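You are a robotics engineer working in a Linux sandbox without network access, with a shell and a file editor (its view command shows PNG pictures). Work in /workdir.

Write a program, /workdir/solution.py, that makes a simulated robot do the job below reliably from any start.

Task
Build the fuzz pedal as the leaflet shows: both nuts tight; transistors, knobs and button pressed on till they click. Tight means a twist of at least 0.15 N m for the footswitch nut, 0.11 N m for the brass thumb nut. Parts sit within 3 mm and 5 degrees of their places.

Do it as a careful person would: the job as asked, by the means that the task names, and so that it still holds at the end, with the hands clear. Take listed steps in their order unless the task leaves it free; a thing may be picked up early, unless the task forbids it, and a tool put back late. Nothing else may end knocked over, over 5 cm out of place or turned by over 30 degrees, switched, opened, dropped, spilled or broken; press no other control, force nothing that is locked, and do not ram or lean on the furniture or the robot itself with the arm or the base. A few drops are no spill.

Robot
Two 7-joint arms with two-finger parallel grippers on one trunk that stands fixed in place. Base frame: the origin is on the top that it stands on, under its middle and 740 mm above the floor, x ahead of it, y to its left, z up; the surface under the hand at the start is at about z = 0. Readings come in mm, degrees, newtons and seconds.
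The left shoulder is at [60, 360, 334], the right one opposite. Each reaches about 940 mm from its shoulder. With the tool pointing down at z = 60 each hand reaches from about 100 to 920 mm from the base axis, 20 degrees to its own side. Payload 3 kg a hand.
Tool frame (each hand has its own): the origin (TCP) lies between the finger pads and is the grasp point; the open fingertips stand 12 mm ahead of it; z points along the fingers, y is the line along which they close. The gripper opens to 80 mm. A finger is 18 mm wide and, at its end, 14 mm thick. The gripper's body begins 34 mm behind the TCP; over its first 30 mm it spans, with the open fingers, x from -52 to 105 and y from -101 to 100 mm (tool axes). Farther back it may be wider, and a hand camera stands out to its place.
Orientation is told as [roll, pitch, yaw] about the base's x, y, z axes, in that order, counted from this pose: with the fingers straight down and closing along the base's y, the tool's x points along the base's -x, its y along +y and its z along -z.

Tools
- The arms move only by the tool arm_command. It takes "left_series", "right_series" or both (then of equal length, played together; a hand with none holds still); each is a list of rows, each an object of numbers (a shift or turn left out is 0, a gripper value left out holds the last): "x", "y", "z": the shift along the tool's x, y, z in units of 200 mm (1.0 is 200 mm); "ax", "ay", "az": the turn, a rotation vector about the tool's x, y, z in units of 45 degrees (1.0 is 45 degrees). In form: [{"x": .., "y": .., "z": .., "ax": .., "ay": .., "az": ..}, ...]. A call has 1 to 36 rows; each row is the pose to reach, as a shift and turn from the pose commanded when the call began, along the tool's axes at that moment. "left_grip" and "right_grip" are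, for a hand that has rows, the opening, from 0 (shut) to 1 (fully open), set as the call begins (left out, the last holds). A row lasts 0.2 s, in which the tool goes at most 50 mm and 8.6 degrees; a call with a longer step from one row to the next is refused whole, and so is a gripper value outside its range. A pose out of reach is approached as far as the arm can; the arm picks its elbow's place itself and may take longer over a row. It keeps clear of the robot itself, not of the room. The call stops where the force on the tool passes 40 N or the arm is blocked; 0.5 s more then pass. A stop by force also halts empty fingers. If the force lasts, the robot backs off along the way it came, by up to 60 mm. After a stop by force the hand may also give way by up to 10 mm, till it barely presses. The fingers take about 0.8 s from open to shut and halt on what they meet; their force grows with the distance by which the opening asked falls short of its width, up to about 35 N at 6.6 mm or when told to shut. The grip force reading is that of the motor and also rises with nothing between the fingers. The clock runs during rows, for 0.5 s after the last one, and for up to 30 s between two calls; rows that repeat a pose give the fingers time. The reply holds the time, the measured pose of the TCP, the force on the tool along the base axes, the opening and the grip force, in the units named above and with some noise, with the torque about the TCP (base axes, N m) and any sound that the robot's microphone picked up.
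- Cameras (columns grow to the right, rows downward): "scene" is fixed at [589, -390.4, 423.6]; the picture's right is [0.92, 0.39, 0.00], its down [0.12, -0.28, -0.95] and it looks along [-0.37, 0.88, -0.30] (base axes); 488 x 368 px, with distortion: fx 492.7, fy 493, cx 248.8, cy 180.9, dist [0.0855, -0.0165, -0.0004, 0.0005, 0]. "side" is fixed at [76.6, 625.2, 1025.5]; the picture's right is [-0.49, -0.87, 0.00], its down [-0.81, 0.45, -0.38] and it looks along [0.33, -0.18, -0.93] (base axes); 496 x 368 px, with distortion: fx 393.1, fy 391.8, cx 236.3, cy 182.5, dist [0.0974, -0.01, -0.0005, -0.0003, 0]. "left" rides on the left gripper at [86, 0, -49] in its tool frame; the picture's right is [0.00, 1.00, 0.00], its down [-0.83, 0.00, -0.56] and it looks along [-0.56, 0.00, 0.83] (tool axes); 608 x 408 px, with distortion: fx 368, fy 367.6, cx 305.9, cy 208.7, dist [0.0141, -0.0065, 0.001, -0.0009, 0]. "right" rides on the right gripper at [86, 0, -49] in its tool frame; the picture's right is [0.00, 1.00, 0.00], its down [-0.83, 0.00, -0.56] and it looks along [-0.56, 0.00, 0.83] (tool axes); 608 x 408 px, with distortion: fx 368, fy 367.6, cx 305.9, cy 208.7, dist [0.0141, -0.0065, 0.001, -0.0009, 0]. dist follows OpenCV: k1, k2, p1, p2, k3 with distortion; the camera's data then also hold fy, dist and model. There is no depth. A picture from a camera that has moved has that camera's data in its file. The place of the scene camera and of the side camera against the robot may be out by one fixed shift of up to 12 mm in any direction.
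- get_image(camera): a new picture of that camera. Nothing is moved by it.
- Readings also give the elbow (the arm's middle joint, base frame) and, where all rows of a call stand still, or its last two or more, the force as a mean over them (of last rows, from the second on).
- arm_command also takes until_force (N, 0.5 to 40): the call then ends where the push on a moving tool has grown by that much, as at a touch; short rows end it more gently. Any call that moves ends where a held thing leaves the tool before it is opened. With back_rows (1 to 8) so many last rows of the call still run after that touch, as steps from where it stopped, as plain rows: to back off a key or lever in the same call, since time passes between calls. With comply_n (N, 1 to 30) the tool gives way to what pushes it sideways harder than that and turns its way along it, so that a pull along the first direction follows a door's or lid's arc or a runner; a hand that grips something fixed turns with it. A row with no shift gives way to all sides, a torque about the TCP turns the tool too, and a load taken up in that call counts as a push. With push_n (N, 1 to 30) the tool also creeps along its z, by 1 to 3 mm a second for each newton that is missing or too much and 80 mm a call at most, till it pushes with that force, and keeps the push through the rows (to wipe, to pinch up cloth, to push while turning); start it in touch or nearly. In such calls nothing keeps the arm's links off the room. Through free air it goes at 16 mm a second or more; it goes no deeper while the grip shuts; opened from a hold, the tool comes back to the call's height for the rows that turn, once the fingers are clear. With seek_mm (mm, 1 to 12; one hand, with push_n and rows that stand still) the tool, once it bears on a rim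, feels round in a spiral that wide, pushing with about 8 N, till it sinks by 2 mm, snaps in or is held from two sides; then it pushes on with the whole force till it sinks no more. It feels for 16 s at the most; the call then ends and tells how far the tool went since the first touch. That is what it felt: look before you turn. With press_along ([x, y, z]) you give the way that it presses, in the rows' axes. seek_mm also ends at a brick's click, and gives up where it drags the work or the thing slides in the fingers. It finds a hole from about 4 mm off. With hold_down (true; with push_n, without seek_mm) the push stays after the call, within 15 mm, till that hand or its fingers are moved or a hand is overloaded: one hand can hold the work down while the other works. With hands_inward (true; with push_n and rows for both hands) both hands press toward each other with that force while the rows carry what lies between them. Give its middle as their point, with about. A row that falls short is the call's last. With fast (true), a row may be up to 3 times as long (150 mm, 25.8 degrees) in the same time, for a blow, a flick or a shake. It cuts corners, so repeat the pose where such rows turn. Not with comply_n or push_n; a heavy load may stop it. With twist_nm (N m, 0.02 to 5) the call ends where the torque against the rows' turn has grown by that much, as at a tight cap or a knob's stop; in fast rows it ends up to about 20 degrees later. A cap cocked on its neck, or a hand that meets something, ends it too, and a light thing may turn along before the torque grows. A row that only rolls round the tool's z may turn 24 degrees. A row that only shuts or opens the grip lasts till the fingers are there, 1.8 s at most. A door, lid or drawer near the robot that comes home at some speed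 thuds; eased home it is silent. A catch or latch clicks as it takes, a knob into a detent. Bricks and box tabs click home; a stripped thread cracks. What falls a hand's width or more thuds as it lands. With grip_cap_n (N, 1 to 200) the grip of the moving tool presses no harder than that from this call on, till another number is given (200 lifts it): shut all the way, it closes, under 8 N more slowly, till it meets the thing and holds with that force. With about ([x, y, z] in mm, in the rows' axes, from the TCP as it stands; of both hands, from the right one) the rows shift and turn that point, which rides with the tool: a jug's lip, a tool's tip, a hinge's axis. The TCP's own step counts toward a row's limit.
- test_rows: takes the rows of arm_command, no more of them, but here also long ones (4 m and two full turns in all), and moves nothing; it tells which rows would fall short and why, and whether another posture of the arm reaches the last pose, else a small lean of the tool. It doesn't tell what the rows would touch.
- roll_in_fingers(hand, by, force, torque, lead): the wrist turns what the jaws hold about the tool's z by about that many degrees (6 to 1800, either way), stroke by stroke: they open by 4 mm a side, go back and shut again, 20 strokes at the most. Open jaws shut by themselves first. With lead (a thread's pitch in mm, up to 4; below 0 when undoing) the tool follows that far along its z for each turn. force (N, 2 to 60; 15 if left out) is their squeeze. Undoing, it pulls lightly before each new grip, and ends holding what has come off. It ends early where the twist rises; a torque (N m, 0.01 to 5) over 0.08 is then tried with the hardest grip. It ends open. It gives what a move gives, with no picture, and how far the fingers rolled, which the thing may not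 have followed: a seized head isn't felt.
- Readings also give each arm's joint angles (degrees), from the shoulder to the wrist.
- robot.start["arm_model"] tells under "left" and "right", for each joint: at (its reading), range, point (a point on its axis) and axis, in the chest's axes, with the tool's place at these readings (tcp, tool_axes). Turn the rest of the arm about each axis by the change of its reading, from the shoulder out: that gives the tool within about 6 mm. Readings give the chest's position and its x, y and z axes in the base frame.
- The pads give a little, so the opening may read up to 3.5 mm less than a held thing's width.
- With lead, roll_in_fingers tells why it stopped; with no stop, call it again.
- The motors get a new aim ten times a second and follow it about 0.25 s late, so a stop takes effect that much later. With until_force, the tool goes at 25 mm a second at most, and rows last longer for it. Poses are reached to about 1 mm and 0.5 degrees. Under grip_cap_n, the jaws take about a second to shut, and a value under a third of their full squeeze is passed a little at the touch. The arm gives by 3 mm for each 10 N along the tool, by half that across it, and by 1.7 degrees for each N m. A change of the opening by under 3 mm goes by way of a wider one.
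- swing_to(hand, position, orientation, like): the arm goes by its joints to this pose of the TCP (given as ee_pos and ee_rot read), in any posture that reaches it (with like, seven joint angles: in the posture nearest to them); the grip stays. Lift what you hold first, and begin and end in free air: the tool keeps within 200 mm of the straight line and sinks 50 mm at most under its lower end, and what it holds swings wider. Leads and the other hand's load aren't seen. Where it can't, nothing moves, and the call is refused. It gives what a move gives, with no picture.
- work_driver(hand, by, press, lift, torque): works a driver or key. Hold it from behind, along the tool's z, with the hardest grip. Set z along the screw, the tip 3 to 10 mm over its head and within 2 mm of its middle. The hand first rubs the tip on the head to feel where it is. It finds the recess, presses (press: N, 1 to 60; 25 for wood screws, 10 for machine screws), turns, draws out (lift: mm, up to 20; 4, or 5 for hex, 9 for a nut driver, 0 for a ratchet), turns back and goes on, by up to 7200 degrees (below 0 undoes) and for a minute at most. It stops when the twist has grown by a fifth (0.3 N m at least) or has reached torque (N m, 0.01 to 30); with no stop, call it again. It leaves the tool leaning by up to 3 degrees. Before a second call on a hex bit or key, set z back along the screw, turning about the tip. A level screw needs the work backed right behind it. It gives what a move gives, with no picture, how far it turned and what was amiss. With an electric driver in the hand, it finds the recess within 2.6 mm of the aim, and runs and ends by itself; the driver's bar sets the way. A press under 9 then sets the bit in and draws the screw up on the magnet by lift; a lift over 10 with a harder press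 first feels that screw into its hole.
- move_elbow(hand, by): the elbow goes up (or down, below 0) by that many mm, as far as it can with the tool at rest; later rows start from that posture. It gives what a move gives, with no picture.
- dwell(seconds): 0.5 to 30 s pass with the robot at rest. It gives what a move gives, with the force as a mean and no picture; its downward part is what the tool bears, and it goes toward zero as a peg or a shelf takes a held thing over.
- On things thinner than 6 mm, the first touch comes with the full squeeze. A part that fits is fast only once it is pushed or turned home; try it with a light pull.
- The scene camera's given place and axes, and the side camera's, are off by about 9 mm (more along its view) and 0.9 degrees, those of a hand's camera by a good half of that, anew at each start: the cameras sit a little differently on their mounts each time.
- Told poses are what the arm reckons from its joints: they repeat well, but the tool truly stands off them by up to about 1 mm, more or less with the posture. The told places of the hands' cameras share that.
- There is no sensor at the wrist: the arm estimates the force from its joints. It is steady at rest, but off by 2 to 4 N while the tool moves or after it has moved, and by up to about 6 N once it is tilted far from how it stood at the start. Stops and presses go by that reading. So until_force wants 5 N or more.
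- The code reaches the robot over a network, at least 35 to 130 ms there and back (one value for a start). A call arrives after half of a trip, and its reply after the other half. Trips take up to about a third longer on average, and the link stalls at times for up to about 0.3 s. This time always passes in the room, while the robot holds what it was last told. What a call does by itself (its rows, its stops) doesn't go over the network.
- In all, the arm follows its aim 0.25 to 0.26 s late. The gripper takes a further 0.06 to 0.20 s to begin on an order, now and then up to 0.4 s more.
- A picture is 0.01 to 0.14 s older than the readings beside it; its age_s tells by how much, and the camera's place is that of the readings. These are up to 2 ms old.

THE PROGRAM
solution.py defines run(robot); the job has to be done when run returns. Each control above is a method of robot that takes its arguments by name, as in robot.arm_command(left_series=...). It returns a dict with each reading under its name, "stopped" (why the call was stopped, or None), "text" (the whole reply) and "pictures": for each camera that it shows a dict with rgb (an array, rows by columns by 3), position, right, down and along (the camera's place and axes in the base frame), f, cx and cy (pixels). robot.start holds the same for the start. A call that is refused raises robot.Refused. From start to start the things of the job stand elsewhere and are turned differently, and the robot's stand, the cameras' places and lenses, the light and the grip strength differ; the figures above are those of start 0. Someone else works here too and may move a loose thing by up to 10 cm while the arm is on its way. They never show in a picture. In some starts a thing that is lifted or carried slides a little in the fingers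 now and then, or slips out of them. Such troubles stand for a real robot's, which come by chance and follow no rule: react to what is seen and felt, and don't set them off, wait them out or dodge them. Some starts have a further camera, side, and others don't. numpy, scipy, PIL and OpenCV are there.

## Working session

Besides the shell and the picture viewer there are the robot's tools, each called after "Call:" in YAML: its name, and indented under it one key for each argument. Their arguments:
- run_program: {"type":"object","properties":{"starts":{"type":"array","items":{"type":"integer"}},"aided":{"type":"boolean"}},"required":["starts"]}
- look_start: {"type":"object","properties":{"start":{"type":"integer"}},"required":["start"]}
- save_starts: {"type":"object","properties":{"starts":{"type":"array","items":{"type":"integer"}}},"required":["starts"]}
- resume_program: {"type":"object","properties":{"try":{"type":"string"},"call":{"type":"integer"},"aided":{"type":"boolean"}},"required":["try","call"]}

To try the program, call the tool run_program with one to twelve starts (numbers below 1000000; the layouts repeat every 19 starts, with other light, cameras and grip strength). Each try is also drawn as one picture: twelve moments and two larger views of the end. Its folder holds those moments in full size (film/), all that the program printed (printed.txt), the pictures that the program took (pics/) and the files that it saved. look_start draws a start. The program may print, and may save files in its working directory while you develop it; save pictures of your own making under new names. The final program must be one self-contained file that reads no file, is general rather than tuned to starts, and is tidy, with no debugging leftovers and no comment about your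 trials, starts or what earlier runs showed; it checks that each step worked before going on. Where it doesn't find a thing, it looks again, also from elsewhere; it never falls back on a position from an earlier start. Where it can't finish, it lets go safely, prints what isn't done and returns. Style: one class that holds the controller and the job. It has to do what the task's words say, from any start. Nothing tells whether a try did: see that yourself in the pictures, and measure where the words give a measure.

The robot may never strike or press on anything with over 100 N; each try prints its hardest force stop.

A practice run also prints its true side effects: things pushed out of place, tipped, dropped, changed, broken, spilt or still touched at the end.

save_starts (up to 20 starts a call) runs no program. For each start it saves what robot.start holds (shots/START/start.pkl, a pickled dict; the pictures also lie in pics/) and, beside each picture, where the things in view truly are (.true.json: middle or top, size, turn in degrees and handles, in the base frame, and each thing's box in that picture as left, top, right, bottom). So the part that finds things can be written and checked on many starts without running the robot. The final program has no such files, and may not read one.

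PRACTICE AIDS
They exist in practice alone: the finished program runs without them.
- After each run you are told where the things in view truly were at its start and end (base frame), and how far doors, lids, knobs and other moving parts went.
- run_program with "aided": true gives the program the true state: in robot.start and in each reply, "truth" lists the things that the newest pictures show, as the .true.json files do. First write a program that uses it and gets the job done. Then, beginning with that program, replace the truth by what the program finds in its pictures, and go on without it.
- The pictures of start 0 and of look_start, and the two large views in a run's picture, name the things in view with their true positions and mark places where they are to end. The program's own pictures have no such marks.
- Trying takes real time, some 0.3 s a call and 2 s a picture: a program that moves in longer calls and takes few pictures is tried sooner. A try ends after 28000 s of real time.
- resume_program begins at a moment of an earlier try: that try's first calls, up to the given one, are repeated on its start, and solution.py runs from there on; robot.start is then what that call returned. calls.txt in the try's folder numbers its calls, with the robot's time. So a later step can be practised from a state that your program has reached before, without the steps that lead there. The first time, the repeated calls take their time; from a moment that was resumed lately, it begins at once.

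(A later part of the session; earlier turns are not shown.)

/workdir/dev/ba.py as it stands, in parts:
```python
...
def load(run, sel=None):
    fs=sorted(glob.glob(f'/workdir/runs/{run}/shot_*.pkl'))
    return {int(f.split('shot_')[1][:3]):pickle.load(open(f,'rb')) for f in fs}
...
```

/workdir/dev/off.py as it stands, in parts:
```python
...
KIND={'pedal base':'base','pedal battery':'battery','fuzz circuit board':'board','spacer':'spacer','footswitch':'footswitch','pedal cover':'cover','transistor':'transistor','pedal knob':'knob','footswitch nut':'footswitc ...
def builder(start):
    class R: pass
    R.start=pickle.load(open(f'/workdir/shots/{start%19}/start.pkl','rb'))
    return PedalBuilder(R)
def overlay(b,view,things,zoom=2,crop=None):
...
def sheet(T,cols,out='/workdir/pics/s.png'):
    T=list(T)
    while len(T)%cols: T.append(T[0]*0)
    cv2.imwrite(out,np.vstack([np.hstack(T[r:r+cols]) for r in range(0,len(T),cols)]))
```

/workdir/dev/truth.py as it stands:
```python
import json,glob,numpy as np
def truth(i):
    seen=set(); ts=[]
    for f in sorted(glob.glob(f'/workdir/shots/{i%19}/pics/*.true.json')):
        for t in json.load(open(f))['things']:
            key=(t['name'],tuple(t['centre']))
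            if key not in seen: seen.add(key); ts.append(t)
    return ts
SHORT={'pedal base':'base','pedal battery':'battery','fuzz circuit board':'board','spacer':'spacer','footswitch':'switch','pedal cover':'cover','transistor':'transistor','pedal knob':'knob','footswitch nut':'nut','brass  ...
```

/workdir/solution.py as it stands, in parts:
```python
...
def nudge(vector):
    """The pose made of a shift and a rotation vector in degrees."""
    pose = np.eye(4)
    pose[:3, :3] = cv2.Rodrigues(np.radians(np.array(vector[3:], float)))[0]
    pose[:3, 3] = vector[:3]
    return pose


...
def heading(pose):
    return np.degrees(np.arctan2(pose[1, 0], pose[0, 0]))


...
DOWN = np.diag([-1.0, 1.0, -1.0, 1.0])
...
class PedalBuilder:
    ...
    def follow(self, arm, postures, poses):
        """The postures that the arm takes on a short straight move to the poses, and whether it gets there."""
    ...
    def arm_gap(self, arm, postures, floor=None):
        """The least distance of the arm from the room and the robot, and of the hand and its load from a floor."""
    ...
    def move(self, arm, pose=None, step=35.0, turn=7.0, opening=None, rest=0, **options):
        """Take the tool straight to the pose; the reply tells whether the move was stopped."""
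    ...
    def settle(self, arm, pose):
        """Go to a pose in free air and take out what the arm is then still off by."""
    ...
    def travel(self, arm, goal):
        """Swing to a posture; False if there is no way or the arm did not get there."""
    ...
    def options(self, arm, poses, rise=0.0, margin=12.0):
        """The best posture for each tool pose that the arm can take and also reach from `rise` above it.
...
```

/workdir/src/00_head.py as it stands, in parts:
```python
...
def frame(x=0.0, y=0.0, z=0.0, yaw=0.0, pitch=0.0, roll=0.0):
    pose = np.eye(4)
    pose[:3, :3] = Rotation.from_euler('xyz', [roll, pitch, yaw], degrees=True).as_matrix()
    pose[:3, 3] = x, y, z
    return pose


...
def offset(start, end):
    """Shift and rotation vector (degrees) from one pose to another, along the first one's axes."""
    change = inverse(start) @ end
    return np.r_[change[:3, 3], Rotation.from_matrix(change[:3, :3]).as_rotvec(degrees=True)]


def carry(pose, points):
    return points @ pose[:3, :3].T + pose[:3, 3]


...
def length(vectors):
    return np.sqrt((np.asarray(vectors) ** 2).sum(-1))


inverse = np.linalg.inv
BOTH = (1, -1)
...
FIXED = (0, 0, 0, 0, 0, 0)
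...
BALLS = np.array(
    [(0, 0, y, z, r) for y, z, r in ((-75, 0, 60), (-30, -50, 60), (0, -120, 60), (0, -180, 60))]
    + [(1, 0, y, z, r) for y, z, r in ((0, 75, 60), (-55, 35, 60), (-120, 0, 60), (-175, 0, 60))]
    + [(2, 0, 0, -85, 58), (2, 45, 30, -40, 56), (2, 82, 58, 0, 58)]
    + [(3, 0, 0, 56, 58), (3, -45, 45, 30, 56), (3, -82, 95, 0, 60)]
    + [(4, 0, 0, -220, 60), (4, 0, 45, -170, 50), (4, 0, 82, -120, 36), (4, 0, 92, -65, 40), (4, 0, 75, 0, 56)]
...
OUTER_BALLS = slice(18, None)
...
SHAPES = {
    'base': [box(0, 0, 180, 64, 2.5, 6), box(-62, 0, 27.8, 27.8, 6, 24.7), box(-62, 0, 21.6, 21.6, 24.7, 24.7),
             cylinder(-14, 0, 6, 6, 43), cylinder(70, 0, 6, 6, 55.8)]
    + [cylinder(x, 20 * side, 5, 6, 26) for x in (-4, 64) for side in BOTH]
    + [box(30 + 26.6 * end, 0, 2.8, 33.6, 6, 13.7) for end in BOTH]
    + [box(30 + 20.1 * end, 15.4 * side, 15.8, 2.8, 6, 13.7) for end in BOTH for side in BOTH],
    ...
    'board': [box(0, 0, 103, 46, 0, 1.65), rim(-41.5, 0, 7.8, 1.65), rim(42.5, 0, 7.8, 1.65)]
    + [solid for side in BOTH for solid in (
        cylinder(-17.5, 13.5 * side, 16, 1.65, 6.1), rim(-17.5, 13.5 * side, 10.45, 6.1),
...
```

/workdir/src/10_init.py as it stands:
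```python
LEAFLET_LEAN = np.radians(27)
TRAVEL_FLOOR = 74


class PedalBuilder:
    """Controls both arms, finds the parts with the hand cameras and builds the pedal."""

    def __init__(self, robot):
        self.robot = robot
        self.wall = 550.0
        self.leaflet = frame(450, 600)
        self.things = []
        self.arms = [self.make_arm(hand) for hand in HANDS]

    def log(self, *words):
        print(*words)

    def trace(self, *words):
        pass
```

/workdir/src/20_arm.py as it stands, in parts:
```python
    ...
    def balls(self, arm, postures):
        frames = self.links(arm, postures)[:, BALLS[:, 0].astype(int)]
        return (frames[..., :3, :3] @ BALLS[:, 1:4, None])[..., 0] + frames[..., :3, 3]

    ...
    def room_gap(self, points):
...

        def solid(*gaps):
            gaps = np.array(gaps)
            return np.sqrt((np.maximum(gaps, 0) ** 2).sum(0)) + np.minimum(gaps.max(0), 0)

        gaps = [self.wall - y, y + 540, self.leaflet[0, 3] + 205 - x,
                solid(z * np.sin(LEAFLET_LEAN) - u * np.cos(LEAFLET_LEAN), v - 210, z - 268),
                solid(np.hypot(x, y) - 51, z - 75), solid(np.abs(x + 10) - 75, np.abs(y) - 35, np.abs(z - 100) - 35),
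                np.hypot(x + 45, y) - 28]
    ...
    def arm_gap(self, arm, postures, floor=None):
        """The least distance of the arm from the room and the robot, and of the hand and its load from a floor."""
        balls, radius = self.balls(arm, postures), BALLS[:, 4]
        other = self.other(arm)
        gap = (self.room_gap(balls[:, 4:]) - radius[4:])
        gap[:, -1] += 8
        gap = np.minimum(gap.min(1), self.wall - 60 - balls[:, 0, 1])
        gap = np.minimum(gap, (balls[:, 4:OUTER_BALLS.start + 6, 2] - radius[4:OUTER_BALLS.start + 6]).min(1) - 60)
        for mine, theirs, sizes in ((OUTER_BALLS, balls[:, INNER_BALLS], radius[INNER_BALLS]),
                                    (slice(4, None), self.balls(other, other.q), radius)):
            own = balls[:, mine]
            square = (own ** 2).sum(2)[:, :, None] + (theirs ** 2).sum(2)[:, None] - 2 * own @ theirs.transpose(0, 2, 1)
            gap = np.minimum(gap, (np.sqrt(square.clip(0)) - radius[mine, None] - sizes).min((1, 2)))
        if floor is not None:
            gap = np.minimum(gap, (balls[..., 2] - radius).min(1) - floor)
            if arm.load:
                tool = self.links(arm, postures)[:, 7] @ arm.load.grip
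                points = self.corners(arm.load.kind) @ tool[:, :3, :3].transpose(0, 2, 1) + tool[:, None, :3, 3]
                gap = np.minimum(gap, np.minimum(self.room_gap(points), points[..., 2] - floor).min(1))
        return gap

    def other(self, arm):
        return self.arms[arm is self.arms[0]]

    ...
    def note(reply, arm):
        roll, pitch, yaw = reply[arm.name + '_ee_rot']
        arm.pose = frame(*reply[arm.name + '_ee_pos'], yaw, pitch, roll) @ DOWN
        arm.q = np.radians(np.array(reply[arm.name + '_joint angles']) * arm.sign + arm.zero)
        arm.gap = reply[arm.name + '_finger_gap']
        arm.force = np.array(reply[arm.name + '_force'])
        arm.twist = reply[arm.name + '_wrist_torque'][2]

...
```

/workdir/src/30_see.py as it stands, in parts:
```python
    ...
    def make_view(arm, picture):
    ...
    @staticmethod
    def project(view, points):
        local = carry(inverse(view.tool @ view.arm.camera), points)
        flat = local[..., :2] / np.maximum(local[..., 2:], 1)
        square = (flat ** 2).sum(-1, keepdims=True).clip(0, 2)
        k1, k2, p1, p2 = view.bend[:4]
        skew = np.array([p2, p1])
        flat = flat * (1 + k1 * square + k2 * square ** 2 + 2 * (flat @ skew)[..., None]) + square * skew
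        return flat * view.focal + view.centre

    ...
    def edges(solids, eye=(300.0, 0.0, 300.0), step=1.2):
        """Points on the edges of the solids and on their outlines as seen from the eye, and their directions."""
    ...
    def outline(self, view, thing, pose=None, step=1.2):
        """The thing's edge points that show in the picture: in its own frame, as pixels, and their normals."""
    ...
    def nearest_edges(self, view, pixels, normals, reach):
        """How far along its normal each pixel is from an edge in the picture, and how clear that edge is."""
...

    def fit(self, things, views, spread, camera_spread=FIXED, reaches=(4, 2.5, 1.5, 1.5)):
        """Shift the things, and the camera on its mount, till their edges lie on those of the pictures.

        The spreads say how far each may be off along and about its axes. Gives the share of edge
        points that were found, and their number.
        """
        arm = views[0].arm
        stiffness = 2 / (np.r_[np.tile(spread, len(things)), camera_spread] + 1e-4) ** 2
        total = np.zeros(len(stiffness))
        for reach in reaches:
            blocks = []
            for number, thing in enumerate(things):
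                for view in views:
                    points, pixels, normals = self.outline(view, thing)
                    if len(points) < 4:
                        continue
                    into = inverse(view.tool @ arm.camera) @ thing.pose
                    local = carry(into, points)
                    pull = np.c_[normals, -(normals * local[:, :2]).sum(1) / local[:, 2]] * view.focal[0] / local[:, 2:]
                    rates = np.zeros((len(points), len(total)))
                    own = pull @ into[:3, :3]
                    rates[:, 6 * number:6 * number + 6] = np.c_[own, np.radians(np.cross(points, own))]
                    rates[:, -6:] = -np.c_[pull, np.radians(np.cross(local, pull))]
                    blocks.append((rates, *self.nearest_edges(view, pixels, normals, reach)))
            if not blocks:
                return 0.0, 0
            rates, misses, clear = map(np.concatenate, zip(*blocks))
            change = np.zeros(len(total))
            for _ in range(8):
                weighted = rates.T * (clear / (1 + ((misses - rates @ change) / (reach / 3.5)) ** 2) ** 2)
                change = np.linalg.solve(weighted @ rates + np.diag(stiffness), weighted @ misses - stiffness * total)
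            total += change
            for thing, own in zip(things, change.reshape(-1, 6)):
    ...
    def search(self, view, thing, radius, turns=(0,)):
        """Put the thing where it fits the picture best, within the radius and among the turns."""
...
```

```bash
cd /workdir; cat >> src/00_head.py <<'EOF'
ANY_TURN = tuple(range(0, 360, 15))
# For each part: where along it the fingers take it, how far their tips stay over its foot, its width
# there, and the turns in which it looks the same.
HOLDS = {
    'battery': (0, 4, 26.5, (0,)),
    'board': (10.5, 5, 44.8, (0,)),
    'transistor': (0, 6.5, 9.6, ANY_TURN),
    'spacer': (0, 5, 13, ANY_TURN),
    'footswitch': (0, 10, 19.8, (0, 90, 180, 270)),
    'cover': (22, 20, 56, (0,)),
    'thumb nut': (0, 2.5, 16, ANY_TURN),
    'footswitch nut': (0, 2.5, 24, ANY_TURN),
    'knob': (0, 3, 16.5, ANY_TURN),
    'button': (0, 2.5, 22, ANY_TURN),
}
HOVER = 72
EOF
python3 - <<'EOF'
s=open('/workdir/src/20_arm.py').read()
s=s.replace('''
        def solid(*gaps):
            gaps = np.array(gaps)
            return np.sqrt((np.maximum(gaps, 0) ** 2).sum(0)) + np.minimum(gaps.max(0), 0)

''','')
s=s.replace("self.corners(arm.load.kind)","self.cloud(arm.load.kind, 25)")
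s=s.replace('''    def other(self, arm):''','''    def cloud(self, kind, step=3.0):
        """Points on a part's edges and, for the cover, on its top."""
        if (kind, step) not in self.clouds:
            points = self.edges(SHAPES[kind], step=step)[0]
            if kind == 'cover':
                points = np.vstack([points, [(x, y, 43) for x in np.arange(-80, 81, 3 * step) for y in (-16, 0, 16)]])
            self.clouds[kind, step] = points
        return self.clouds[kind, step]

    def hand_gap(self, poses, opening, but=None):
        """For each tool pose, how near the hand is to the known things; below zero if it meets the table."""
        poses = np.asarray(poses)
        near = [carry(thing.pose, self.cloud(thing.kind)) for thing in self.things if thing is not but
                and length(thing.pose[:3, 3] - poses[:, :3, 3]).min() < 230]
        points = np.vstack(near + [np.full((1, 3), 1e4)])
        x, y, z = np.moveaxis((points - poses[:, None, :3, 3]) @ poses[:, :3, :3], -1, 0)
        y, half = np.abs(y), opening / 2
        gaps = np.min([solid(np.abs(x) - 9, np.abs(y - half - 7) - 7, z - 12),
                       solid(np.abs(x) - 11, np.abs(y - half - 15) - 11, z + 10),
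                       solid(np.abs(x) - 32, y - 102, z + 34), solid(np.abs(x - 28) - 80, y - 22, z + 43)], 0).min(1)
        corners = [(x, y * side, z, 1) for side in BOTH for x, y, z in (
            (9, half + 14, 12), (-9, half + 14, 12), (30, 100, -32), (-30, 100, -32), (-52, 22, -41), (108, 22, -41))]
        return np.where((poses[:, 2] @ np.transpose(corners)).min(1) > 1, gaps, -1.0)

    def other(self, arm):''')
open('/workdir/src/20_arm.py','w').write(s)
s=open('/workdir/src/00_head.py').read()
s=s.replace('''inverse = np.linalg.inv''','''def solid(*gaps):
    """Signed distance from a box, given the distances from its faces."""
    gaps = np.array(gaps)
    return np.sqrt((np.maximum(gaps, 0) ** 2).sum(0)) + np.minimum(gaps.max(0), 0)


inverse = np.linalg.inv''')
s=s.replace("+ [solid for side in BOTH for solid in (","+ [piece for side in BOTH for piece in (")
open('/workdir/src/00_head.py','w').write(s)
s=open('/workdir/src/10_init.py').read()
s=s.replace("        self.things = []\n","        self.things = []\n        self.clouds = {}\n")
open('/workdir/src/10_init.py','w').write(s)
s=open('/workdir/src/30_see.py').read()
s=s.replace("camera_spread=FIXED, reaches=(4, 2.5, 1.5, 1.5)):","camera_spread=FIXED, reaches=(4, 2.5, 1.5, 1.5), guides=None):")
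s=s.replace('''                for view in views:
                    points, pixels, normals = self.outline(view, thing)
''','''                for view, guide in zip(views, guides or views):
                    points, pixels, normals = self.outline(view, thing)
''')
s=s.replace('''                    blocks.append((rates, *self.nearest_edges(view, pixels, normals, reach)))
''','''                    misses, clear = self.nearest_edges(view, pixels, normals, reach)
                    if guides:
                        misses, clear = ((guide(points) - pixels) * normals).sum(1), np.ones(len(points))
                    blocks.append((rates, misses, clear))
''')
open('/workdir/src/30_see.py','w').write(s)
EOF
cat > dev/t1.py <<'EOF'
exec(open('/workdir/dev/off.py').read())
b=builder(7); L,R=b.arms
print(R.camera, L.camera)
def thing(t): return SimpleNamespace(kind=KIND[t['name']],pose=frame(t['centre'][0],t['centre'][1],0,t['yaw']+90))
b.things=[thing(t) for t in truth(7) if t['name'] in KIND]
def view(i):
    p=pickle.load(open(glob.glob(f'/workdir/runs/005_start7/shot_{i:03d}*')[0],'rb')); b.note(p['last'],R); v=b.make_view(R,p); v.raw=p['rgb']; return v
cam0=R.camera.copy()
for k,ids in ((0,range(0,6)),(0,range(6,12)),(0,range(12,18)),(6,range(18,24)),(2,range(24,30))):
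    R.camera=cam0; t=b.things[k]; p0=t.pose; V=[view(i) for i in ids]; G=[]; t0=time.time()
    for v in V:
        t.pose=p0; s=b.search(v,t,22,(-3,0,3)); r=b.fit([t],[v],(8,8,8,.7,.7,3),reaches=(8,5,3,2,1.5)); print(' ',round(s,2),np.round(r,2),offset(p0,t.pose))
        G.append((lambda v,pose: (lambda P,into=v.tool@R.camera: b.project(v,carry(v.tool@R.camera@inverse(into)@pose,P))))(v,t.pose))
    t.pose=p0
    b.fit([t],V,(20,20,1,0,0,5),(5,5,5,.6,.6,.6),reaches=(80,20,6),guides=G); print(offset(cam0,R.camera))
    r=b.fit([t],V,(2,2,1,0,0,1),(2,2,2,.5,.5,.5)); print(t.kind,r,offset(cam0,R.camera),offset(p0,t.pose),time.time()-t0)
    if k==0: sheet([overlay(b,v,[t],1) for v in V],3)
    t.pose=p0
EOF
python3 dev/t1.py
```

```text
[[  0.    -0.83  -0.56  86.2 ]
 [  1.    -0.     0.     0.65]
 [ -0.    -0.56   0.83 -50.8 ]
 [  0.     0.     0.     1.  ]] [[  0.    -0.83  -0.56  85.1 ]
 [  1.     0.     0.    -0.1 ]
 [  0.    -0.56   0.83 -49.7 ]
 [  0.     0.     0.     1.  ]]
  0.76 [   0.45 1043.  ] [ 8.38 -5.64  1.97 -0.16  0.18  0.43]
  0.77 [   0.49 1053.  ] [10.37  4.16 -0.16 -0.03 -0.05 -0.01]
  0.73 [   0.41 1111.  ] [-1.64  6.8   2.82 -0.35 -0.95 -0.89]
  0.75 [   0.83 1034.  ] [-4.6  -2.    8.15  0.12  0.48 -0.04]
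  0.84 [   0.82 1125.  ] [-4.36  6.69  5.65  0.33  0.19 -0.13]
  0.83 [   0.82 1047.  ] [ 7.95  4.73  5.87  0.02 -0.16 -0.14]
[ -1.69 -11.53   2.24  -0.68  -0.49   1.03]
base (np.float32(0.8328867), 6445) [-1.94 -7.99  4.63  0.3  -0.36  0.38] [ 0.94 -0.49 -0.37  0.    0.   -0.59] 3.4868218898773193
  0.71 [  0.44 994.  ] [ 9.37 -6.08  1.41  0.4  -0.25  0.08]
  0.71 [  0.83 809.  ] [ 4.62  3.57  8.32  0.11 -0.22 -0.11]
  0.66 [   0.43 1021.  ] [-4.3   7.97  2.59  0.14 -0.35 -0.39]
  0.77 [   0.73 1002.  ] [-4.43 -1.89  7.35 -0.15 -0.36 -0.08]
  0.84 [   0.68 1097.  ] [-4.07  6.93  3.72  0.47  0.01 -0.16]
  0.81 [  0.8 831. ] [ 8.08  4.41  5.5   0.1  -0.28 -0.1 ]
[-3.69 -9.81  5.13 -0.23  0.29 -0.31]
base (np.float32(0.8176341), 5670) [-2.54 -7.49  4.49  0.45 -0.14 -0.07] [ 0.95 -0.33 -0.18  0.   -0.   -0.11] 3.1120917797088623
  0.68 [  0.47 805.  ] [ 8.11 -4.93  6.43 -0.13  1.27 -1.04]
  0.69 [  0.9 843. ] [ 4.8   3.18  8.65  0.09 -0.43 -0.07]
  0.62 [  0.44 751.  ] [0.09 6.95 5.1  0.15 0.51 0.15]
  0.67 [  0.83 614.  ] [-4.22 -2.36  8.02  0.11  0.41 -0.07]
  0.81 [  0.83 993.  ] [-3.59  6.25  5.03  0.2  -0.17 -0.17]
  0.69 [  0.84 702.  ] [ 8.01  4.22  6.01  0.23 -0.62 -0.14]
[-3.31 -7.71  4.07  0.33  0.14 -0.41]
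base (np.float32(0.8361497), 4763) [-3.18 -7.75  4.48  0.35  0.09 -0.43] [ 1.02 -0.35 -0.11  0.   -0.    0.33] 2.503418445587158
  0.63 [  0.98 310.  ] [-6.28  1.37  8.03  0.04  0.43 -0.3 ]
  0.56 [  0.97 307.  ] [-2.85 -4.65  8.02 -0.33  0.36 -0.39]
  0.57 [  0.95 340.  ] [ 4.05 -3.13  8.03 -0.52 -0.25 -0.35]
  0.63 [  0.95 215.  ] [ 4.2   4.1   7.89  0.03 -0.44 -0.34]
  0.81 [  0.99 250.  ] [ 6.58 -4.22  5.26 -0.04 -0.19 -0.31]
  0.83 [  0.91 340.  ] [ 5.34 -6.28  5.35 -0.39 -0.08 -0.39]
[-2.96 -7.34  4.23  0.44  0.03 -0.15]
cover (np.float32(0.9599559), 1762) [-2.88 -7.28  4.21  0.46  0.   -0.17] [-0.51  0.62 -0.29 -0.    0.   -0.19] 1.5061521530151367
  0.0 [0. 0.] [-21.43  -1.92   0.     0.     0.    -3.  ]
  0.0 [0. 0.] [-21.48  -4.58   0.     0.     0.    -3.  ]
  0.75 [  0.89 635.  ] [-3.86  4.17  8.33  0.3   0.21 -0.16]
  0.72 [  0.88 569.  ] [-4.81 -2.82  8.3  -0.03  0.42 -0.14]
  0.88 [  0.82 656.  ] [-6.26  5.4   6.51 -0.01  0.27 -0.14]
  0.89 [  0.83 653.  ] [ 5.54  6.19  6.37 -0.14  0.02 -0.11]
[-2.75 -7.71  3.97  0.28 -0.04 -0.08]
board (np.float32(0.8365833), 2515) [-2.73 -7.68  3.96  0.29 -0.05 -0.08] [ 0.05  0.02  0.48 -0.    0.   -0.14] 1.5485656261444092
```

```bash
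cd /workdir; python3 - <<'EOF'
s=open('/workdir/src/30_see.py').read()
s=s.replace('''    def project(view, points):
        local = carry(inverse(view.tool @ view.arm.camera), points)
''','''    def project(view, points, into=None):
        local = carry(inverse(view.tool @ view.arm.camera) if into is None else into, points)
''')
s=s.replace("((guide(points) - pixels) * normals).sum(1), np.ones(len(points))","((self.project(view, points, guide) - pixels) * normals).sum(1), clear * 0 + 1")
open('/workdir/src/30_see.py','w').write(s)
EOF
cat > src/50_handle.py <<'EOF'

    # ---------------------------------------------------------------- handling

    def go(self, arm, poses):
        """Travel to the handiest of the tool poses; gives its number, or None."""
        for _, number, posture in self.options(arm, poses)[:3]:
            if self.travel(arm, posture):
                return number
        return None

    def can_move(self, arm, pose, margin=8.0):
        posture = arm.q
        change = offset(arm.aim, pose)
        for share in (0.33, 0.67, 1):
            posture, reached = self.follow(arm, posture, arm.aim @ nudge(share * change))
            if not reached[0] or self.arm_gap(arm, posture)[0] < margin:
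                return False
        return True

    def calibrate(self, arm):
        """Find how the camera sits on the hand, from views of one large part from several sides."""
        large = [thing for kind in ('cover', 'board', 'base') for thing in self.things if thing.kind == kind]
        for thing in large:
            middle = frame(*thing.pose[:2, 3], thing.pose[2, 3] + 25)
            views, guides = [], []
            sides = list(range(0, 360, 60))
            while sides:
                poses = [middle @ frame(yaw=side + turn) @ DOWN @ frame(pitch=lean) @ frame(z=55) @ arm.camera @
                         frame(z=-distance) @ inverse(arm.camera) for side in sides for turn in (-15, 15)
                         for lean, distance in (((0, 90), (10, 110)) if side % 120 else ((30, 100), (20, 120)))]
                poses = [frame(*(middle[:3, 3] - self.gaze(arm, pose, 195))) @ pose for pose in poses]
                number = self.go(arm, poses)
                if number is None:
                    break
                sides.pop(number // 4)
                view, known = self.look(arm), thing.pose
                self.search(view, thing, 28, (-4, 0, 4))
                share, count = self.fit([thing], [view], (8, 8, 8, 0.7, 0.7, 3), reaches=(10, 6, 4, 2.5, 1.5))
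                self.trace('calibration view', share, count, offset(known, thing.pose))
                if share > 0.65 and count > 100:
                    views.append(view)
                    guides.append(inverse(view.tool @ arm.camera) @ thing.pose)
                thing.pose = known
            if len(views) >= 3:
                camera, known = arm.camera, thing.pose
                self.fit([thing], views, (20, 20, 1, 0, 0, 5), (5, 5, 5, 0.6, 0.6, 0.6), (80, 20, 6), guides)
                share, _ = self.fit([thing], views, (2, 2, 1, 0, 0, 1), (2, 2, 2, 0.5, 0.5, 0.5))
                self.trace('calibrated', arm.name, share, offset(camera, arm.camera))
                if share > 0.7:
                    arm.calibrated = True
                    return
                arm.camera, thing.pose = camera, known

    @staticmethod
    def gaze(arm, pose, distance):
        """The point that the camera looks at, a little above the picture's middle."""
        return carry(pose @ arm.camera, np.array([0, -0.1, 1]) * distance)

    def locate(self, thing, views, radius=12.0):
        """Measure a thing in close views; False if it is not where it was thought to be."""
        known = thing.pose
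        self.search(views[0], thing, radius, (0,) if HOLDS.get(thing.kind, (0,))[-1] is ANY_TURN else (-6, -3, 0, 3, 6))
        share, count = self.fit([thing], views, (3, 3, 0.4, 0, 0, 3), reaches=(5, 3, 2, 1.5, 1.5))
        self.trace('locate', thing.kind, share, count, offset(known, thing.pose))
        if share < 0.5 or count < 20:
            thing.pose = known
            return False
        return True

    def refine(self, thing, views):
        known = thing.pose
        share, count = self.fit([thing], views, (1.5, 1.5, 1, 0, 0, 1.5), reaches=(4, 2.5, 1.5, 1.5))
        self.trace('refine', thing.kind, share, count, offset(known, thing.pose))
        return share > 0.5

    def vantage(self, arm, pose, thing):
        """Of the tool poses beside this one, the one from which the thing shows best."""
        view = SimpleNamespace(**{**vars(self.blank(arm))})
        counts = []
        for back in (0, 35, 70, 105):
            view.tool = frame(*(-back * pose[:3, 0] * (1, 1, 0))) @ pose
            if self.can_move(arm, view.tool):
                counts.append((len(self.outline(view, thing)[0]) * (1 - abs(back - 35) / 400), back, view.tool))
        return max(counts, key=lambda count: count[:2])[2] if counts else arm.aim

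    def blank(self, arm):
        return self.make_view(arm, self.robot.start['pictures'][arm.name])

    @staticmethod
    def grips(kind, leans=(0,)):
        """Tool poses in the part's frame in which it can be held."""
        along, tips, _, turns = HOLDS[kind]
        return [frame(along, 0, tips + 12 * np.cos(np.radians(lean)) + 9 * np.sin(np.radians(abs(lean))), yaw)
                @ DOWN @ frame(pitch=lean) for lean in leans for yaw in ((0, 180) if len(turns) == 1 else (0,))]

    def stance(self, arm, thing, places, grip, play):
        """The best (cost, place, posture above it) for holding the thing by the grip at one of the places."""
        places = [place @ frame(yaw=turn) for place in places for turn in HOLDS[thing.kind][3]]
        poses = np.array(places) @ grip
        gaps = self.hand_gap(poses, HOLDS[thing.kind][2] + play, thing)
        free = np.flatnonzero(gaps > 0.7)
        found = [(cost + 6 / (gaps[free[i]] + 1), places[free[i]], posture)
                 for cost, i, posture in self.options(arm, poses[free], HOVER)]
        return min(found, key=lambda option: option[0], default=None)

    def plan(self, thing, places, leans=(0,), arms=None):
        """The cheapest way to take the thing and to put it at one of the places with the same grip."""
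        plans = []
        for arm in arms or self.arms:
            for grip in self.grips(thing.kind, leans):
                take = self.stance(arm, thing, [thing.pose], grip, 12)
                put = take and self.stance(arm, thing, places, grip, 5)
                if put:
                    idle = np.abs(arm.q - arm.parked).max() < 0.3
                    cost = take[0] + put[0] + 1.5 * idle + 3 * (not arm.calibrated)
                    plans.append(SimpleNamespace(cost=cost, arm=arm, grip=grip, take=take, put=put))
        return min(plans, key=lambda plan: plan.cost, default=None)

    def in_hand(self, arm, spread):
        thing = arm.load
        view = self.look(arm)
        thing.pose = view.tool @ thing.grip
        share, count = self.fit([thing], [view], spread)
        self.trace('in hand', thing.kind, share, count, offset(thing.grip, inverse(view.tool) @ thing.pose), arm.gap)
        return inverse(view.tool) @ thing.pose, view

    def pick(self, thing, plan):
        arm, grip = plan.arm, plan.grip
        width = HOLDS[thing.kind][2]
        thing.pose = plan.take[1]
        if not self.travel(arm, plan.take[2]):
            return False
        self.move(arm, self.vantage(arm, arm.aim, thing), opening=width + 12)
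        views = [self.look(arm)]
        if not self.locate(thing, views):
            return False
        top = max(solid[6] for solid in SHAPES[thing.kind])
        self.move(arm, frame(z=HOVER) @ thing.pose @ grip) if top > 30 else None
        self.move(arm, frame(z=top + 6 - HOLDS[thing.kind][1]) @ thing.pose @ grip)
        views.append(self.look(arm))
        if not self.refine(thing, views):
            return False
        self.move(arm, thing.pose @ grip, until_force=10)
        self.move(arm, opening=0)
        self.trace('gripped', offset(thing.pose @ grip, arm.pose), arm.gap, arm.force)
        thing.grip, arm.load = inverse(arm.pose) @ thing.pose, thing
        thing.grip, _ = self.in_hand(arm, (1, 2, 0, 0, 0, 2))
        self.move(arm, frame(z=HOVER) @ arm.aim)
        self.in_hand(arm, (1, 1, 1, 1, 1, 1))
        return True

    def approach(self, arm, host, seat, entry):
        """Bring the held part just over its seat on the host; gives the tool pose with the part home."""
        thing = arm.load
        _, place, posture = self.stance(arm, thing, [host.pose @ seat], inverse(thing.grip), 5)
        seat = inverse(host.pose) @ place
        self.travel(arm, posture)
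        self.move(arm, self.vantage(arm, arm.aim, host))
        views = [self.look(arm)]
        self.locate(host, views)
        if entry > 20:
            self.move(arm, frame(z=HOVER) @ host.pose @ seat @ inverse(thing.grip))
        self.move(arm, frame(z=entry + 5) @ host.pose @ seat @ inverse(thing.grip))
        _, view = self.in_hand(arm, (1, 1, 1, 1, 1, 1))
        self.refine(host, views + [view])
        home = host.pose @ seat @ inverse(thing.grip)
        self.settle(arm, frame(z=entry + 3) @ home)
        self.trace('over', offset(home, arm.pose))
        return home

    def release(self, arm):
        thing, arm.load = arm.load, None
        thing.pose = arm.pose @ thing.grip
        thing.pose = frame(*thing.pose[:3, 3], heading(thing.pose))
        self.move(arm, opening=arm.gap + 5)
        self.move(arm, frame(z=HOVER) @ arm.aim)
EOF
cat > dev/dev0.py <<'EOF'


import pickle,time
np.set_printoptions(suppress=True, precision=2, linewidth=200)
KIND={'pedal base':'base','pedal battery':'battery','fuzz circuit board':'board','spacer':'spacer','footswitch':'footswitch','pedal cover':'cover','transistor':'transistor','pedal knob':'knob','footswitch nut':'footswitch nut','brass thumb nut':'thumb nut','footswitch button':'button'}
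def fmt(w):
    if isinstance(w,(float,np.floating)): return f'{w:.2f}'
    if isinstance(w,SimpleNamespace): return getattr(w,'name',getattr(w,'kind','?'))
    return str(w)
class Dev(PedalBuilder):
    n=0; calls=0; now=0
    def trace(self,*words):
        if words[0]!='swing': print(f'[{self.now:.0f}s #{self.calls} p{self.n-1}]',*map(fmt,words),flush=True)
    def call(self,control,**a):
        r=super().call(control,**a); self.calls+=1; self.now=r.get('t',0); self.reply=r
        if r['stopped'] or 'sound' in r['text'].lower() or 'click' in r['text'].lower() or 'thud' in r['text'].lower() or 'push_n' in a or control not in('arm_command','swing_to'):
            self.trace('  >',control,{k:v for k,v in a.items() if 'series' not in k},r['stopped'],'|',' / '.join(l for l in r['text'].split('\n') if not l.startswith(('left_','right_','chest','t:'))))
        return r
    def look(self,arm):
        r=self.robot.get_image(camera=arm.name); pic=r['pictures'][arm.name]; self.calls+=1; self.truth=r.get('truth')
        d=dict(pic=pic,arm=arm.name,pose=arm.pose,gap=arm.gap,camera=arm.camera,truth=self.truth,things=[dict(vars(t)) for t in self.things],load=[t is arm.load for t in self.things])
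        pickle.dump(d,open(f'shot_{self.n:03d}.pkl','wb')); self.n+=1
        return self.make_view(arm,pic)
    def save(self,name):
        pickle.dump(dict(things=self.things,wall=self.wall,leaflet=self.leaflet,arms=[(a.camera,a.calibrated,a.load,a.aim) for a in self.arms]),open(f'state_{name}.pkl','wb')); self.trace('SAVED',name,'after call',self.calls)
    def restore(self,f):
        d=pickle.load(open(f,'rb')); self.things=d['things']; self.wall=d['wall']; self.leaflet=d['leaflet']
        for a,s in zip(self.arms,d['arms']): a.camera,a.calibrated,a.load,a.aim=s
    def tell(self,kind):
        for t in self.reply.get('truth') or self.truth or []:
            if KIND.get(t['name'])==kind: print('    truth',kind,t['centre'],t['yaw']+90,t['tilt'],t['foot_top_z'])
EOF
cat > dev/mk.sh <<'EOF'
#!/bin/bash
cd /workdir; cat src/*.py dev/dev0.py "$@" > solution.py; python3 -m py_compile solution.py && wc -l solution.py
EOF
chmod +x dev/mk.sh
python3 - <<'EOF'
exec(open('/workdir/dev/off.py').read())
T=[(KIND[t['name']],t['centre'][0],t['centre'][1],t['yaw']+90) for t in truth(7) if t['name'] in KIND]
open('/workdir/dev/e6.py','w').write('''
def run(robot):
    b=Dev(robot); L,R=b.arms; t0=time.time()
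    b.leaflet=frame(516,176,0,1)
    b.things=[SimpleNamespace(kind=k,pose=frame(x,y,0,a)) for k,x,y,a in %r]
    get=lambda k:[t for t in b.things if t.kind==k]
    base,=get('base'); board,=get('board')
    for thing,host,seat,entry in [(get('battery')[0],base,frame(30,0,6),8),(board,base,frame(27.5,0,26),31),(get('transistor')[0],board,frame(-17.5,13.5,1.65),4.5),(get('transistor')[1],board,frame(-17.5,-13.5,1.65),4.5),
           (get('spacer')[0],base,frame(-14,0,27.65),16.5),(get('spacer')[1],base,frame(70,0,27.65),29.5),(get('footswitch')[0],base,frame(-62,0,18),7),(get('cover')[0],base,frame(0,0,6),62)]:
        plan=b.plan(thing,[host.pose@seat]); arm=plan.arm
        print('====',thing.kind,arm.name,plan.cost,time.time()-t0)
        if not arm.calibrated:
            b.calibrate(arm); plan=b.plan(thing,[host.pose@seat],arms=[arm])
        if not b.pick(thing,plan): return
        home=b.approach(arm,host,seat,entry); b.save(thing.kind+str(b.calls))
        goal=arm.aim@inverse(frame(z=0))
        b.move(arm,frame(z=-entry-6)@arm.aim,step=5,until_force=7)
        b.trace('down',offset(home,arm.pose),arm.force); b.in_hand(arm,(1,1,1,1,1,1))
        if thing.kind=='transistor':
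            b.move(arm,rest=6,push_n=20); b.trace('pushed',offset(home,arm.pose),arm.force); b.in_hand(arm,(1,1,1,1,1,1))
        b.release(arm); v=b.look(arm); b.refine(thing,[v]); print(offset(host.pose@seat,thing.pose)); b.tell(thing.kind); b.tell('base')
'''%T)
EOF
dev/mk.sh dev/e6.py
```

```text
891 solution.py
```

Call:
run_program:
  starts: [7]
  aided: true

```text
start 7: the program crashed; ended at 0 s after 0 calls; force stops 0; side effects: none; picture: runs/008_start7/film.png
truly, at the start (base frame, mm): pedal base middle [396.0, 163.0, 29.0], turned -75.0 degrees; pedal battery middle [237.0, 137.0, 9.0], turned -152.0 degrees; fuzz circuit board middle [250.0, 36.0, 18.0], turned -88.0 degrees; spacer middle [337.0, -62.0, 9.0], turned -91.0 degrees; spacer middle [150.0, -6.0, 9.0], turned 130.0 degrees; footswitch middle [455.0, 50.0, 25.0], turned 74.0 degrees; pedal cover middle [347.0, 288.0, 22.0], turned 84.0 degrees; transistor middle [229.0, 264.0, 8.0], turned -97.0 degrees; pedal knob middle [258.0, 198.0, 8.0], turned 38.0 degrees; transistor middle [330.0, 28.0, 8.0], turned -139.0 degrees; pedal knob middle [175.0, 314.0, 8.0], turned -80.0 degrees; footswitch nut middle [89.0, 228.0, 5.0], turned 80.0 degrees; brass thumb nut middle [372.0, 363.0, 6.0], turned -13.0 degrees; footswitch button middle [436.0, 357.0, 6.0], turned 138.0 degrees; pedal leaflet middle [613.0, 176.0, 133.0], turned -89.0 degrees; switch tip middle [436.0, -135.0, 9.0], turned -90.0 degrees
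truly, at the end (base frame, mm): pedal base middle [396.0, 163.0, 29.0], turned -75.0 degrees; pedal battery middle [237.0, 137.0, 9.0], turned -152.0 degrees; fuzz circuit board middle [250.0, 36.0, 18.0], turned -88.0 degrees; spacer middle [337.0, -62.0, 9.0], turned -91.0 degrees; spacer middle [150.0, -6.0, 9.0], turned 130.0 degrees; footswitch middle [455.0, 50.0, 25.0], turned 74.0 degrees; pedal cover middle [347.0, 288.0, 22.0], turned 84.0 degrees; transistor middle [229.0, 264.0, 8.0], turned -97.0 degrees; pedal knob middle [258.0, 198.0, 8.0], turned 38.0 degrees; transistor middle [330.0, 28.0, 8.0], turned -139.0 degrees; pedal knob middle [175.0, 314.0, 8.0], turned -80.0 degrees; footswitch nut middle [89.0, 228.0, 5.0], turned 80.0 degrees; brass thumb nut middle [372.0, 363.0, 6.0], turned -13.0 degrees; footswitch button middle [436.0, 357.0, 6.0], turned 138.0 degrees; pedal leaflet middle [613.0, 176.0, 133.0], turned -89.0 degrees; switch tip middle [436.0, -135.0, 9.0], turned -90.0 degrees
Traceback (most recent call last):
  File "solution.py", line 880, in run
    plan=b.plan(thing,[host.pose@seat]); arm=plan.arm
                                             ^^^^^^^^
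AttributeError: 'NoneType' object has no attribute 'arm'
```

```bash
cd /workdir; cat > dev/t2.py <<'EOF'
exec(open('/workdir/dev/off.py').read())
b=builder(7); L,R=b.arms
b.leaflet=frame(516,176,0,1)
def thing(t): return SimpleNamespace(kind=KIND[t['name']],pose=frame(t['centre'][0],t['centre'][1],0,t['yaw']+90))
b.things=[thing(t) for t in truth(7) if t['name'] in KIND]
t=b.things[1]; base=b.things[0]
for g in b.grips('battery'):
    for p in (t.pose,base.pose@frame(30,0,6)):
        print(b.hand_gap([p@g],32,t),[b.options(a,[p@g],HOVER) for a in b.arms], [b.options(a,[p@g]) for a in b.arms])
EOF
python3 dev/t2.py
```

```text
[25.3] [[], []] [[], []]
[3.2] [[], []] [[], []]
[24.2] [[], []] [[], []]
[3.2] [[], []] [[], []]
```

```bash
cd /workdir; python3 - <<'EOF'
s=open('/workdir/src/20_arm.py').read()
s=s.replace("gap = np.minimum(gap, (balls[:, 4:OUTER_BALLS.start + 6, 2] - radius[4:OUTER_BALLS.start + 6]).min(1) - 60)","gap = np.minimum(gap, (balls[..., 2] - radius)[:, BALLS[:, 0] < 7].min(1) - 55)")
open('/workdir/src/20_arm.py','w').write(s)
EOF
python3 dev/t2.py; dev/mk.sh dev/e6.py
```

```text
[25.3] [[(np.float64(1.9322194918376974), np.int64(0), array([-0.06,  0.37, -1.03, -2.61, -2.37,  3.6 ,  1.66]))], [(np.float64(1.1363824273634124), np.int64(0), array([ 0.18,  0.7 ,  1.  , -2.23, -0.94,  2.41, -2.56]))]] [[(np.float64(1.9322194918376974), np.int64(0), array([-0.65,  0.44, -0.48, -2.63, -2.07,  3.37,  1.29]))], [(np.float64(1.1363824273634124), np.int64(0), array([ 0.32,  0.84,  0.83, -2.16, -1.11,  2.48, -2.46]))]]
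[3.2] [[(np.float64(0.37522611417208185), np.int64(0), array([-0.64,  0.12,  0.15, -2.69, -0.06,  2.81, -1.48]))], [(np.float64(0.21157005000909546), np.int64(0), array([ 0.89,  0.61,  0.09, -1.84, -0.08,  2.45,  1.54]))]] [[(np.float64(0.37522611417208185), np.int64(0), array([-0.56,  0.37,  0.05, -2.64, -0.15,  3.01, -1.42]))], [(np.float64(0.21157005000909546), np.int64(0), array([ 0.9 ,  0.76,  0.07, -1.8 , -0.09,  2.56,  1.55]))]]
[24.2] [[(np.float64(1.9011210120551825), np.int64(0), array([-0.06,  0.37, -1.03, -2.61, -2.37,  3.6 , -1.48]))], [(np.float64(0.30915680747160634), np.int64(0), array([ 1.07,  0.37,  0.14, -2.3 , -0.11,  2.66,  0.04]))]] [[(np.float64(1.9011210120551825), np.int64(0), array([-0.65,  0.44, -0.48, -2.63, -2.07,  3.37, -1.85]))], [(np.float64(0.30915680747160634), np.int64(0), array([ 1.11,  0.56,  0.1 , -2.25, -0.16,  2.8 ,  0.07]))]]
[3.2] [[(np.float64(2.2061476005899174), np.int64(0), array([-0.12,  0.13, -0.33, -2.69,  0.13,  2.81,  1.52]))], [(np.float64(2.219385819336848), np.int64(0), array([ 0.89,  0.61,  0.09, -1.84, -0.08,  2.45, -1.6 ]))]] [[(np.float64(2.2061476005899174), np.int64(0), array([-0.28,  0.38, -0.12, -2.63,  0.32,  3.  ,  1.38]))], [(np.float64(2.219385819336848), np.int64(0), array([ 0.9 ,  0.76,  0.07, -1.8 , -0.09,  2.56, -1.59]))]]
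891 solution.py
```

Call:
run_program:
  starts: [7]
  aided: true

```text
start 7: the program ran to its end; ended at 203 s after 195 calls; force stops 0; side effects: none; picture: runs/009_start7/film.png
truly, at the start (base frame, mm): pedal base middle [396.0, 163.0, 29.0], turned -75.0 degrees; pedal battery middle [237.0, 137.0, 9.0], turned -152.0 degrees; fuzz circuit board middle [250.0, 36.0, 18.0], turned -88.0 degrees; spacer middle [337.0, -62.0, 9.0], turned -91.0 degrees; spacer middle [150.0, -6.0, 9.0], turned 130.0 degrees; footswitch middle [455.0, 50.0, 25.0], turned 74.0 degrees; pedal cover middle [347.0, 288.0, 22.0], turned 84.0 degrees; transistor middle [229.0, 264.0, 8.0], turned -97.0 degrees; pedal knob middle [258.0, 198.0, 8.0], turned 38.0 degrees; transistor middle [330.0, 28.0, 8.0], turned -139.0 degrees; pedal knob middle [175.0, 314.0, 8.0], turned -80.0 degrees; footswitch nut middle [89.0, 228.0, 5.0], turned 80.0 degrees; brass thumb nut middle [372.0, 363.0, 6.0], turned -13.0 degrees; footswitch button middle [436.0, 357.0, 6.0], turned 138.0 degrees; pedal leaflet middle [613.0, 176.0, 133.0], turned -89.0 degrees; switch tip middle [436.0, -135.0, 9.0], turned -90.0 degrees
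truly, at the end (base frame, mm): pedal base middle [396.0, 163.0, 29.0], turned -75.0 degrees; pedal battery middle [425.0, 171.0, 15.0], turned -75.0 degrees; fuzz circuit board middle [422.0, 171.0, 44.0], turned -75.0 degrees; spacer middle [382.0, 160.0, 37.0], turned -90.0 degrees; spacer middle [464.0, 182.0, 37.0], turned -16.0 degrees; footswitch middle [336.0, 147.0, 43.0], turned 104.0 degrees; pedal cover middle [397.0, 163.0, 28.0], turned -75.0 degrees; transistor middle [402.0, 179.0, 36.0], turned -120.0 degrees; pedal knob middle [258.0, 198.0, 8.0], turned 38.0 degrees; transistor middle [408.0, 153.0, 36.0], turned 135.0 degrees; pedal knob middle [175.0, 314.0, 8.0], turned -80.0 degrees; footswitch nut middle [89.0, 228.0, 5.0], turned 80.0 degrees; brass thumb nut middle [372.0, 363.0, 6.0], turned -13.0 degrees; footswitch button middle [436.0, 357.0, 6.0], turned 138.0 degrees; pedal leaflet middle [643.0, 180.0, 133.0], turned -90.0 degrees; control knob middle [366.0, -135.0, 8.0], turned -90.0 degrees
itch 0.67 26 [ 0.34  0.03  0.   -0.    0.    0.12] 19.50
[164s #159 p59] in hand footswitch 1.00 26 [ 0.22  0.2   0.1   0.07  0.02 -0.1 ] 19.50
[166s #162 p60] locate base 0.94 356 [-0.04 -1.13  0.09  0.    0.    0.03]
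[168s #164 p61] in hand footswitch 0.88 26 [ 0.01  0.09  0.15  0.13  0.02 -0.08] 19.50
[168s #164 p61] refine base 0.75 574 [-0.22 -0.11  0.74  0.    0.   -0.09]
[169s #165 p61] over [  0.03   0.01 -10.25   0.1   -0.2    0.05]
[169s #165 p61] SAVED footswitch165 after call 165
[170s #166 p61]   > arm_command {'until_force': 7} stopped in row 3 (right hand): the force on the tool changed by as much as was asked; the commanded pose now lies on the row's line, as far along as the tool got | right joints allow a turn about the tool's z of: [100.0, -300.0] / stopped in row 3 (right hand): the force on the tool changed by as much as was asked; the commanded pose now lies on the row's line, as far along as the tool got
[170s #166 p61] down [-0.2  -0.26  0.65  0.   -0.2   0.05] [ 0.6 -2.9  2.7]
[170s #167 p62] in hand footswitch 0.00 0 [-0. -0.  0. -0. -0. -0.] 19.50
[173s #170 p63] refine footswitch 0.76 177 [-0.2  -0.04 -0.01 -0.   -0.   -0.05]
[ 0.08 -0.3  -0.65 -0.   -0.   -0.1 ]
    truth footswitch [336.0, 147.0, 43.0] 194.0 0 [18.0, 68.0]
    truth base [396.0, 163.0, 29.0] 15.0 0 [0.0, 57.0]
==== cover right 1.6090935170913472 197.71171402931213
[178s #173 p64] locate cover 0.92 182 [ 0.2   0.53 -0.09 -0.   -0.    0.03]
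[181s #176 p65] refine cover 0.81 297 [-0.5  -0.13  0.41  0.    0.    0.07]
[184s #178 p65] gripped [-0.49  0.22 -0.79 -0.2   0.2   0.22] 55.90 [ 0.5 -2.4  1.6]
[184s #179 p66] in hand cover 0.50 46 [ 0.08 -0.3  -0.   -0.   -0.   -0.37] 55.90
[186s #181 p67] in hand cover 0.85 50 [ 0.22  0.35 -0.44  0.05  0.11  0.17] 55.90
[192s #185 p68] locate base 0.00 0 [-11.42  -1.81  -0.     0.    -0.    -6.  ]
[195s #188 p69] in hand cover 0.37 46 [-0.25 -0.07  0.12  0.06  0.1  -0.24] 55.90
[195s #188 p69] refine base 0.00 0 [ 0. -0.  0.  0.  0.  0.]
[196s #190 p69] over [  0.67  -0.01 -64.9   -0.1   -0.1    0.13]
[196s #190 p69] SAVED cover190 after call 190
[200s #191 p69] down [-0.11 -0.07  0.09 -0.1  -0.    0.03] [-1.2 -2.7  4. ]
[200s #192 p70] in hand cover 0.47 26 [-0.    0.25  0.21 -0.08  0.16 -0.19] 55.90
[203s #195 p71] refine cover 0.96 142 [ 0.27  0.56 -0.35  0.   -0.   -0.48]
[ 0.39  0.56 -0.45 -0.   -0.   -0.51]
    truth cover [397.0, 163.0, 28.0] 15.0 0 [6.0, 49.0]
    truth base [396.0, 163.0, 29.0] 15.0 0 [0.0, 57.0]
```

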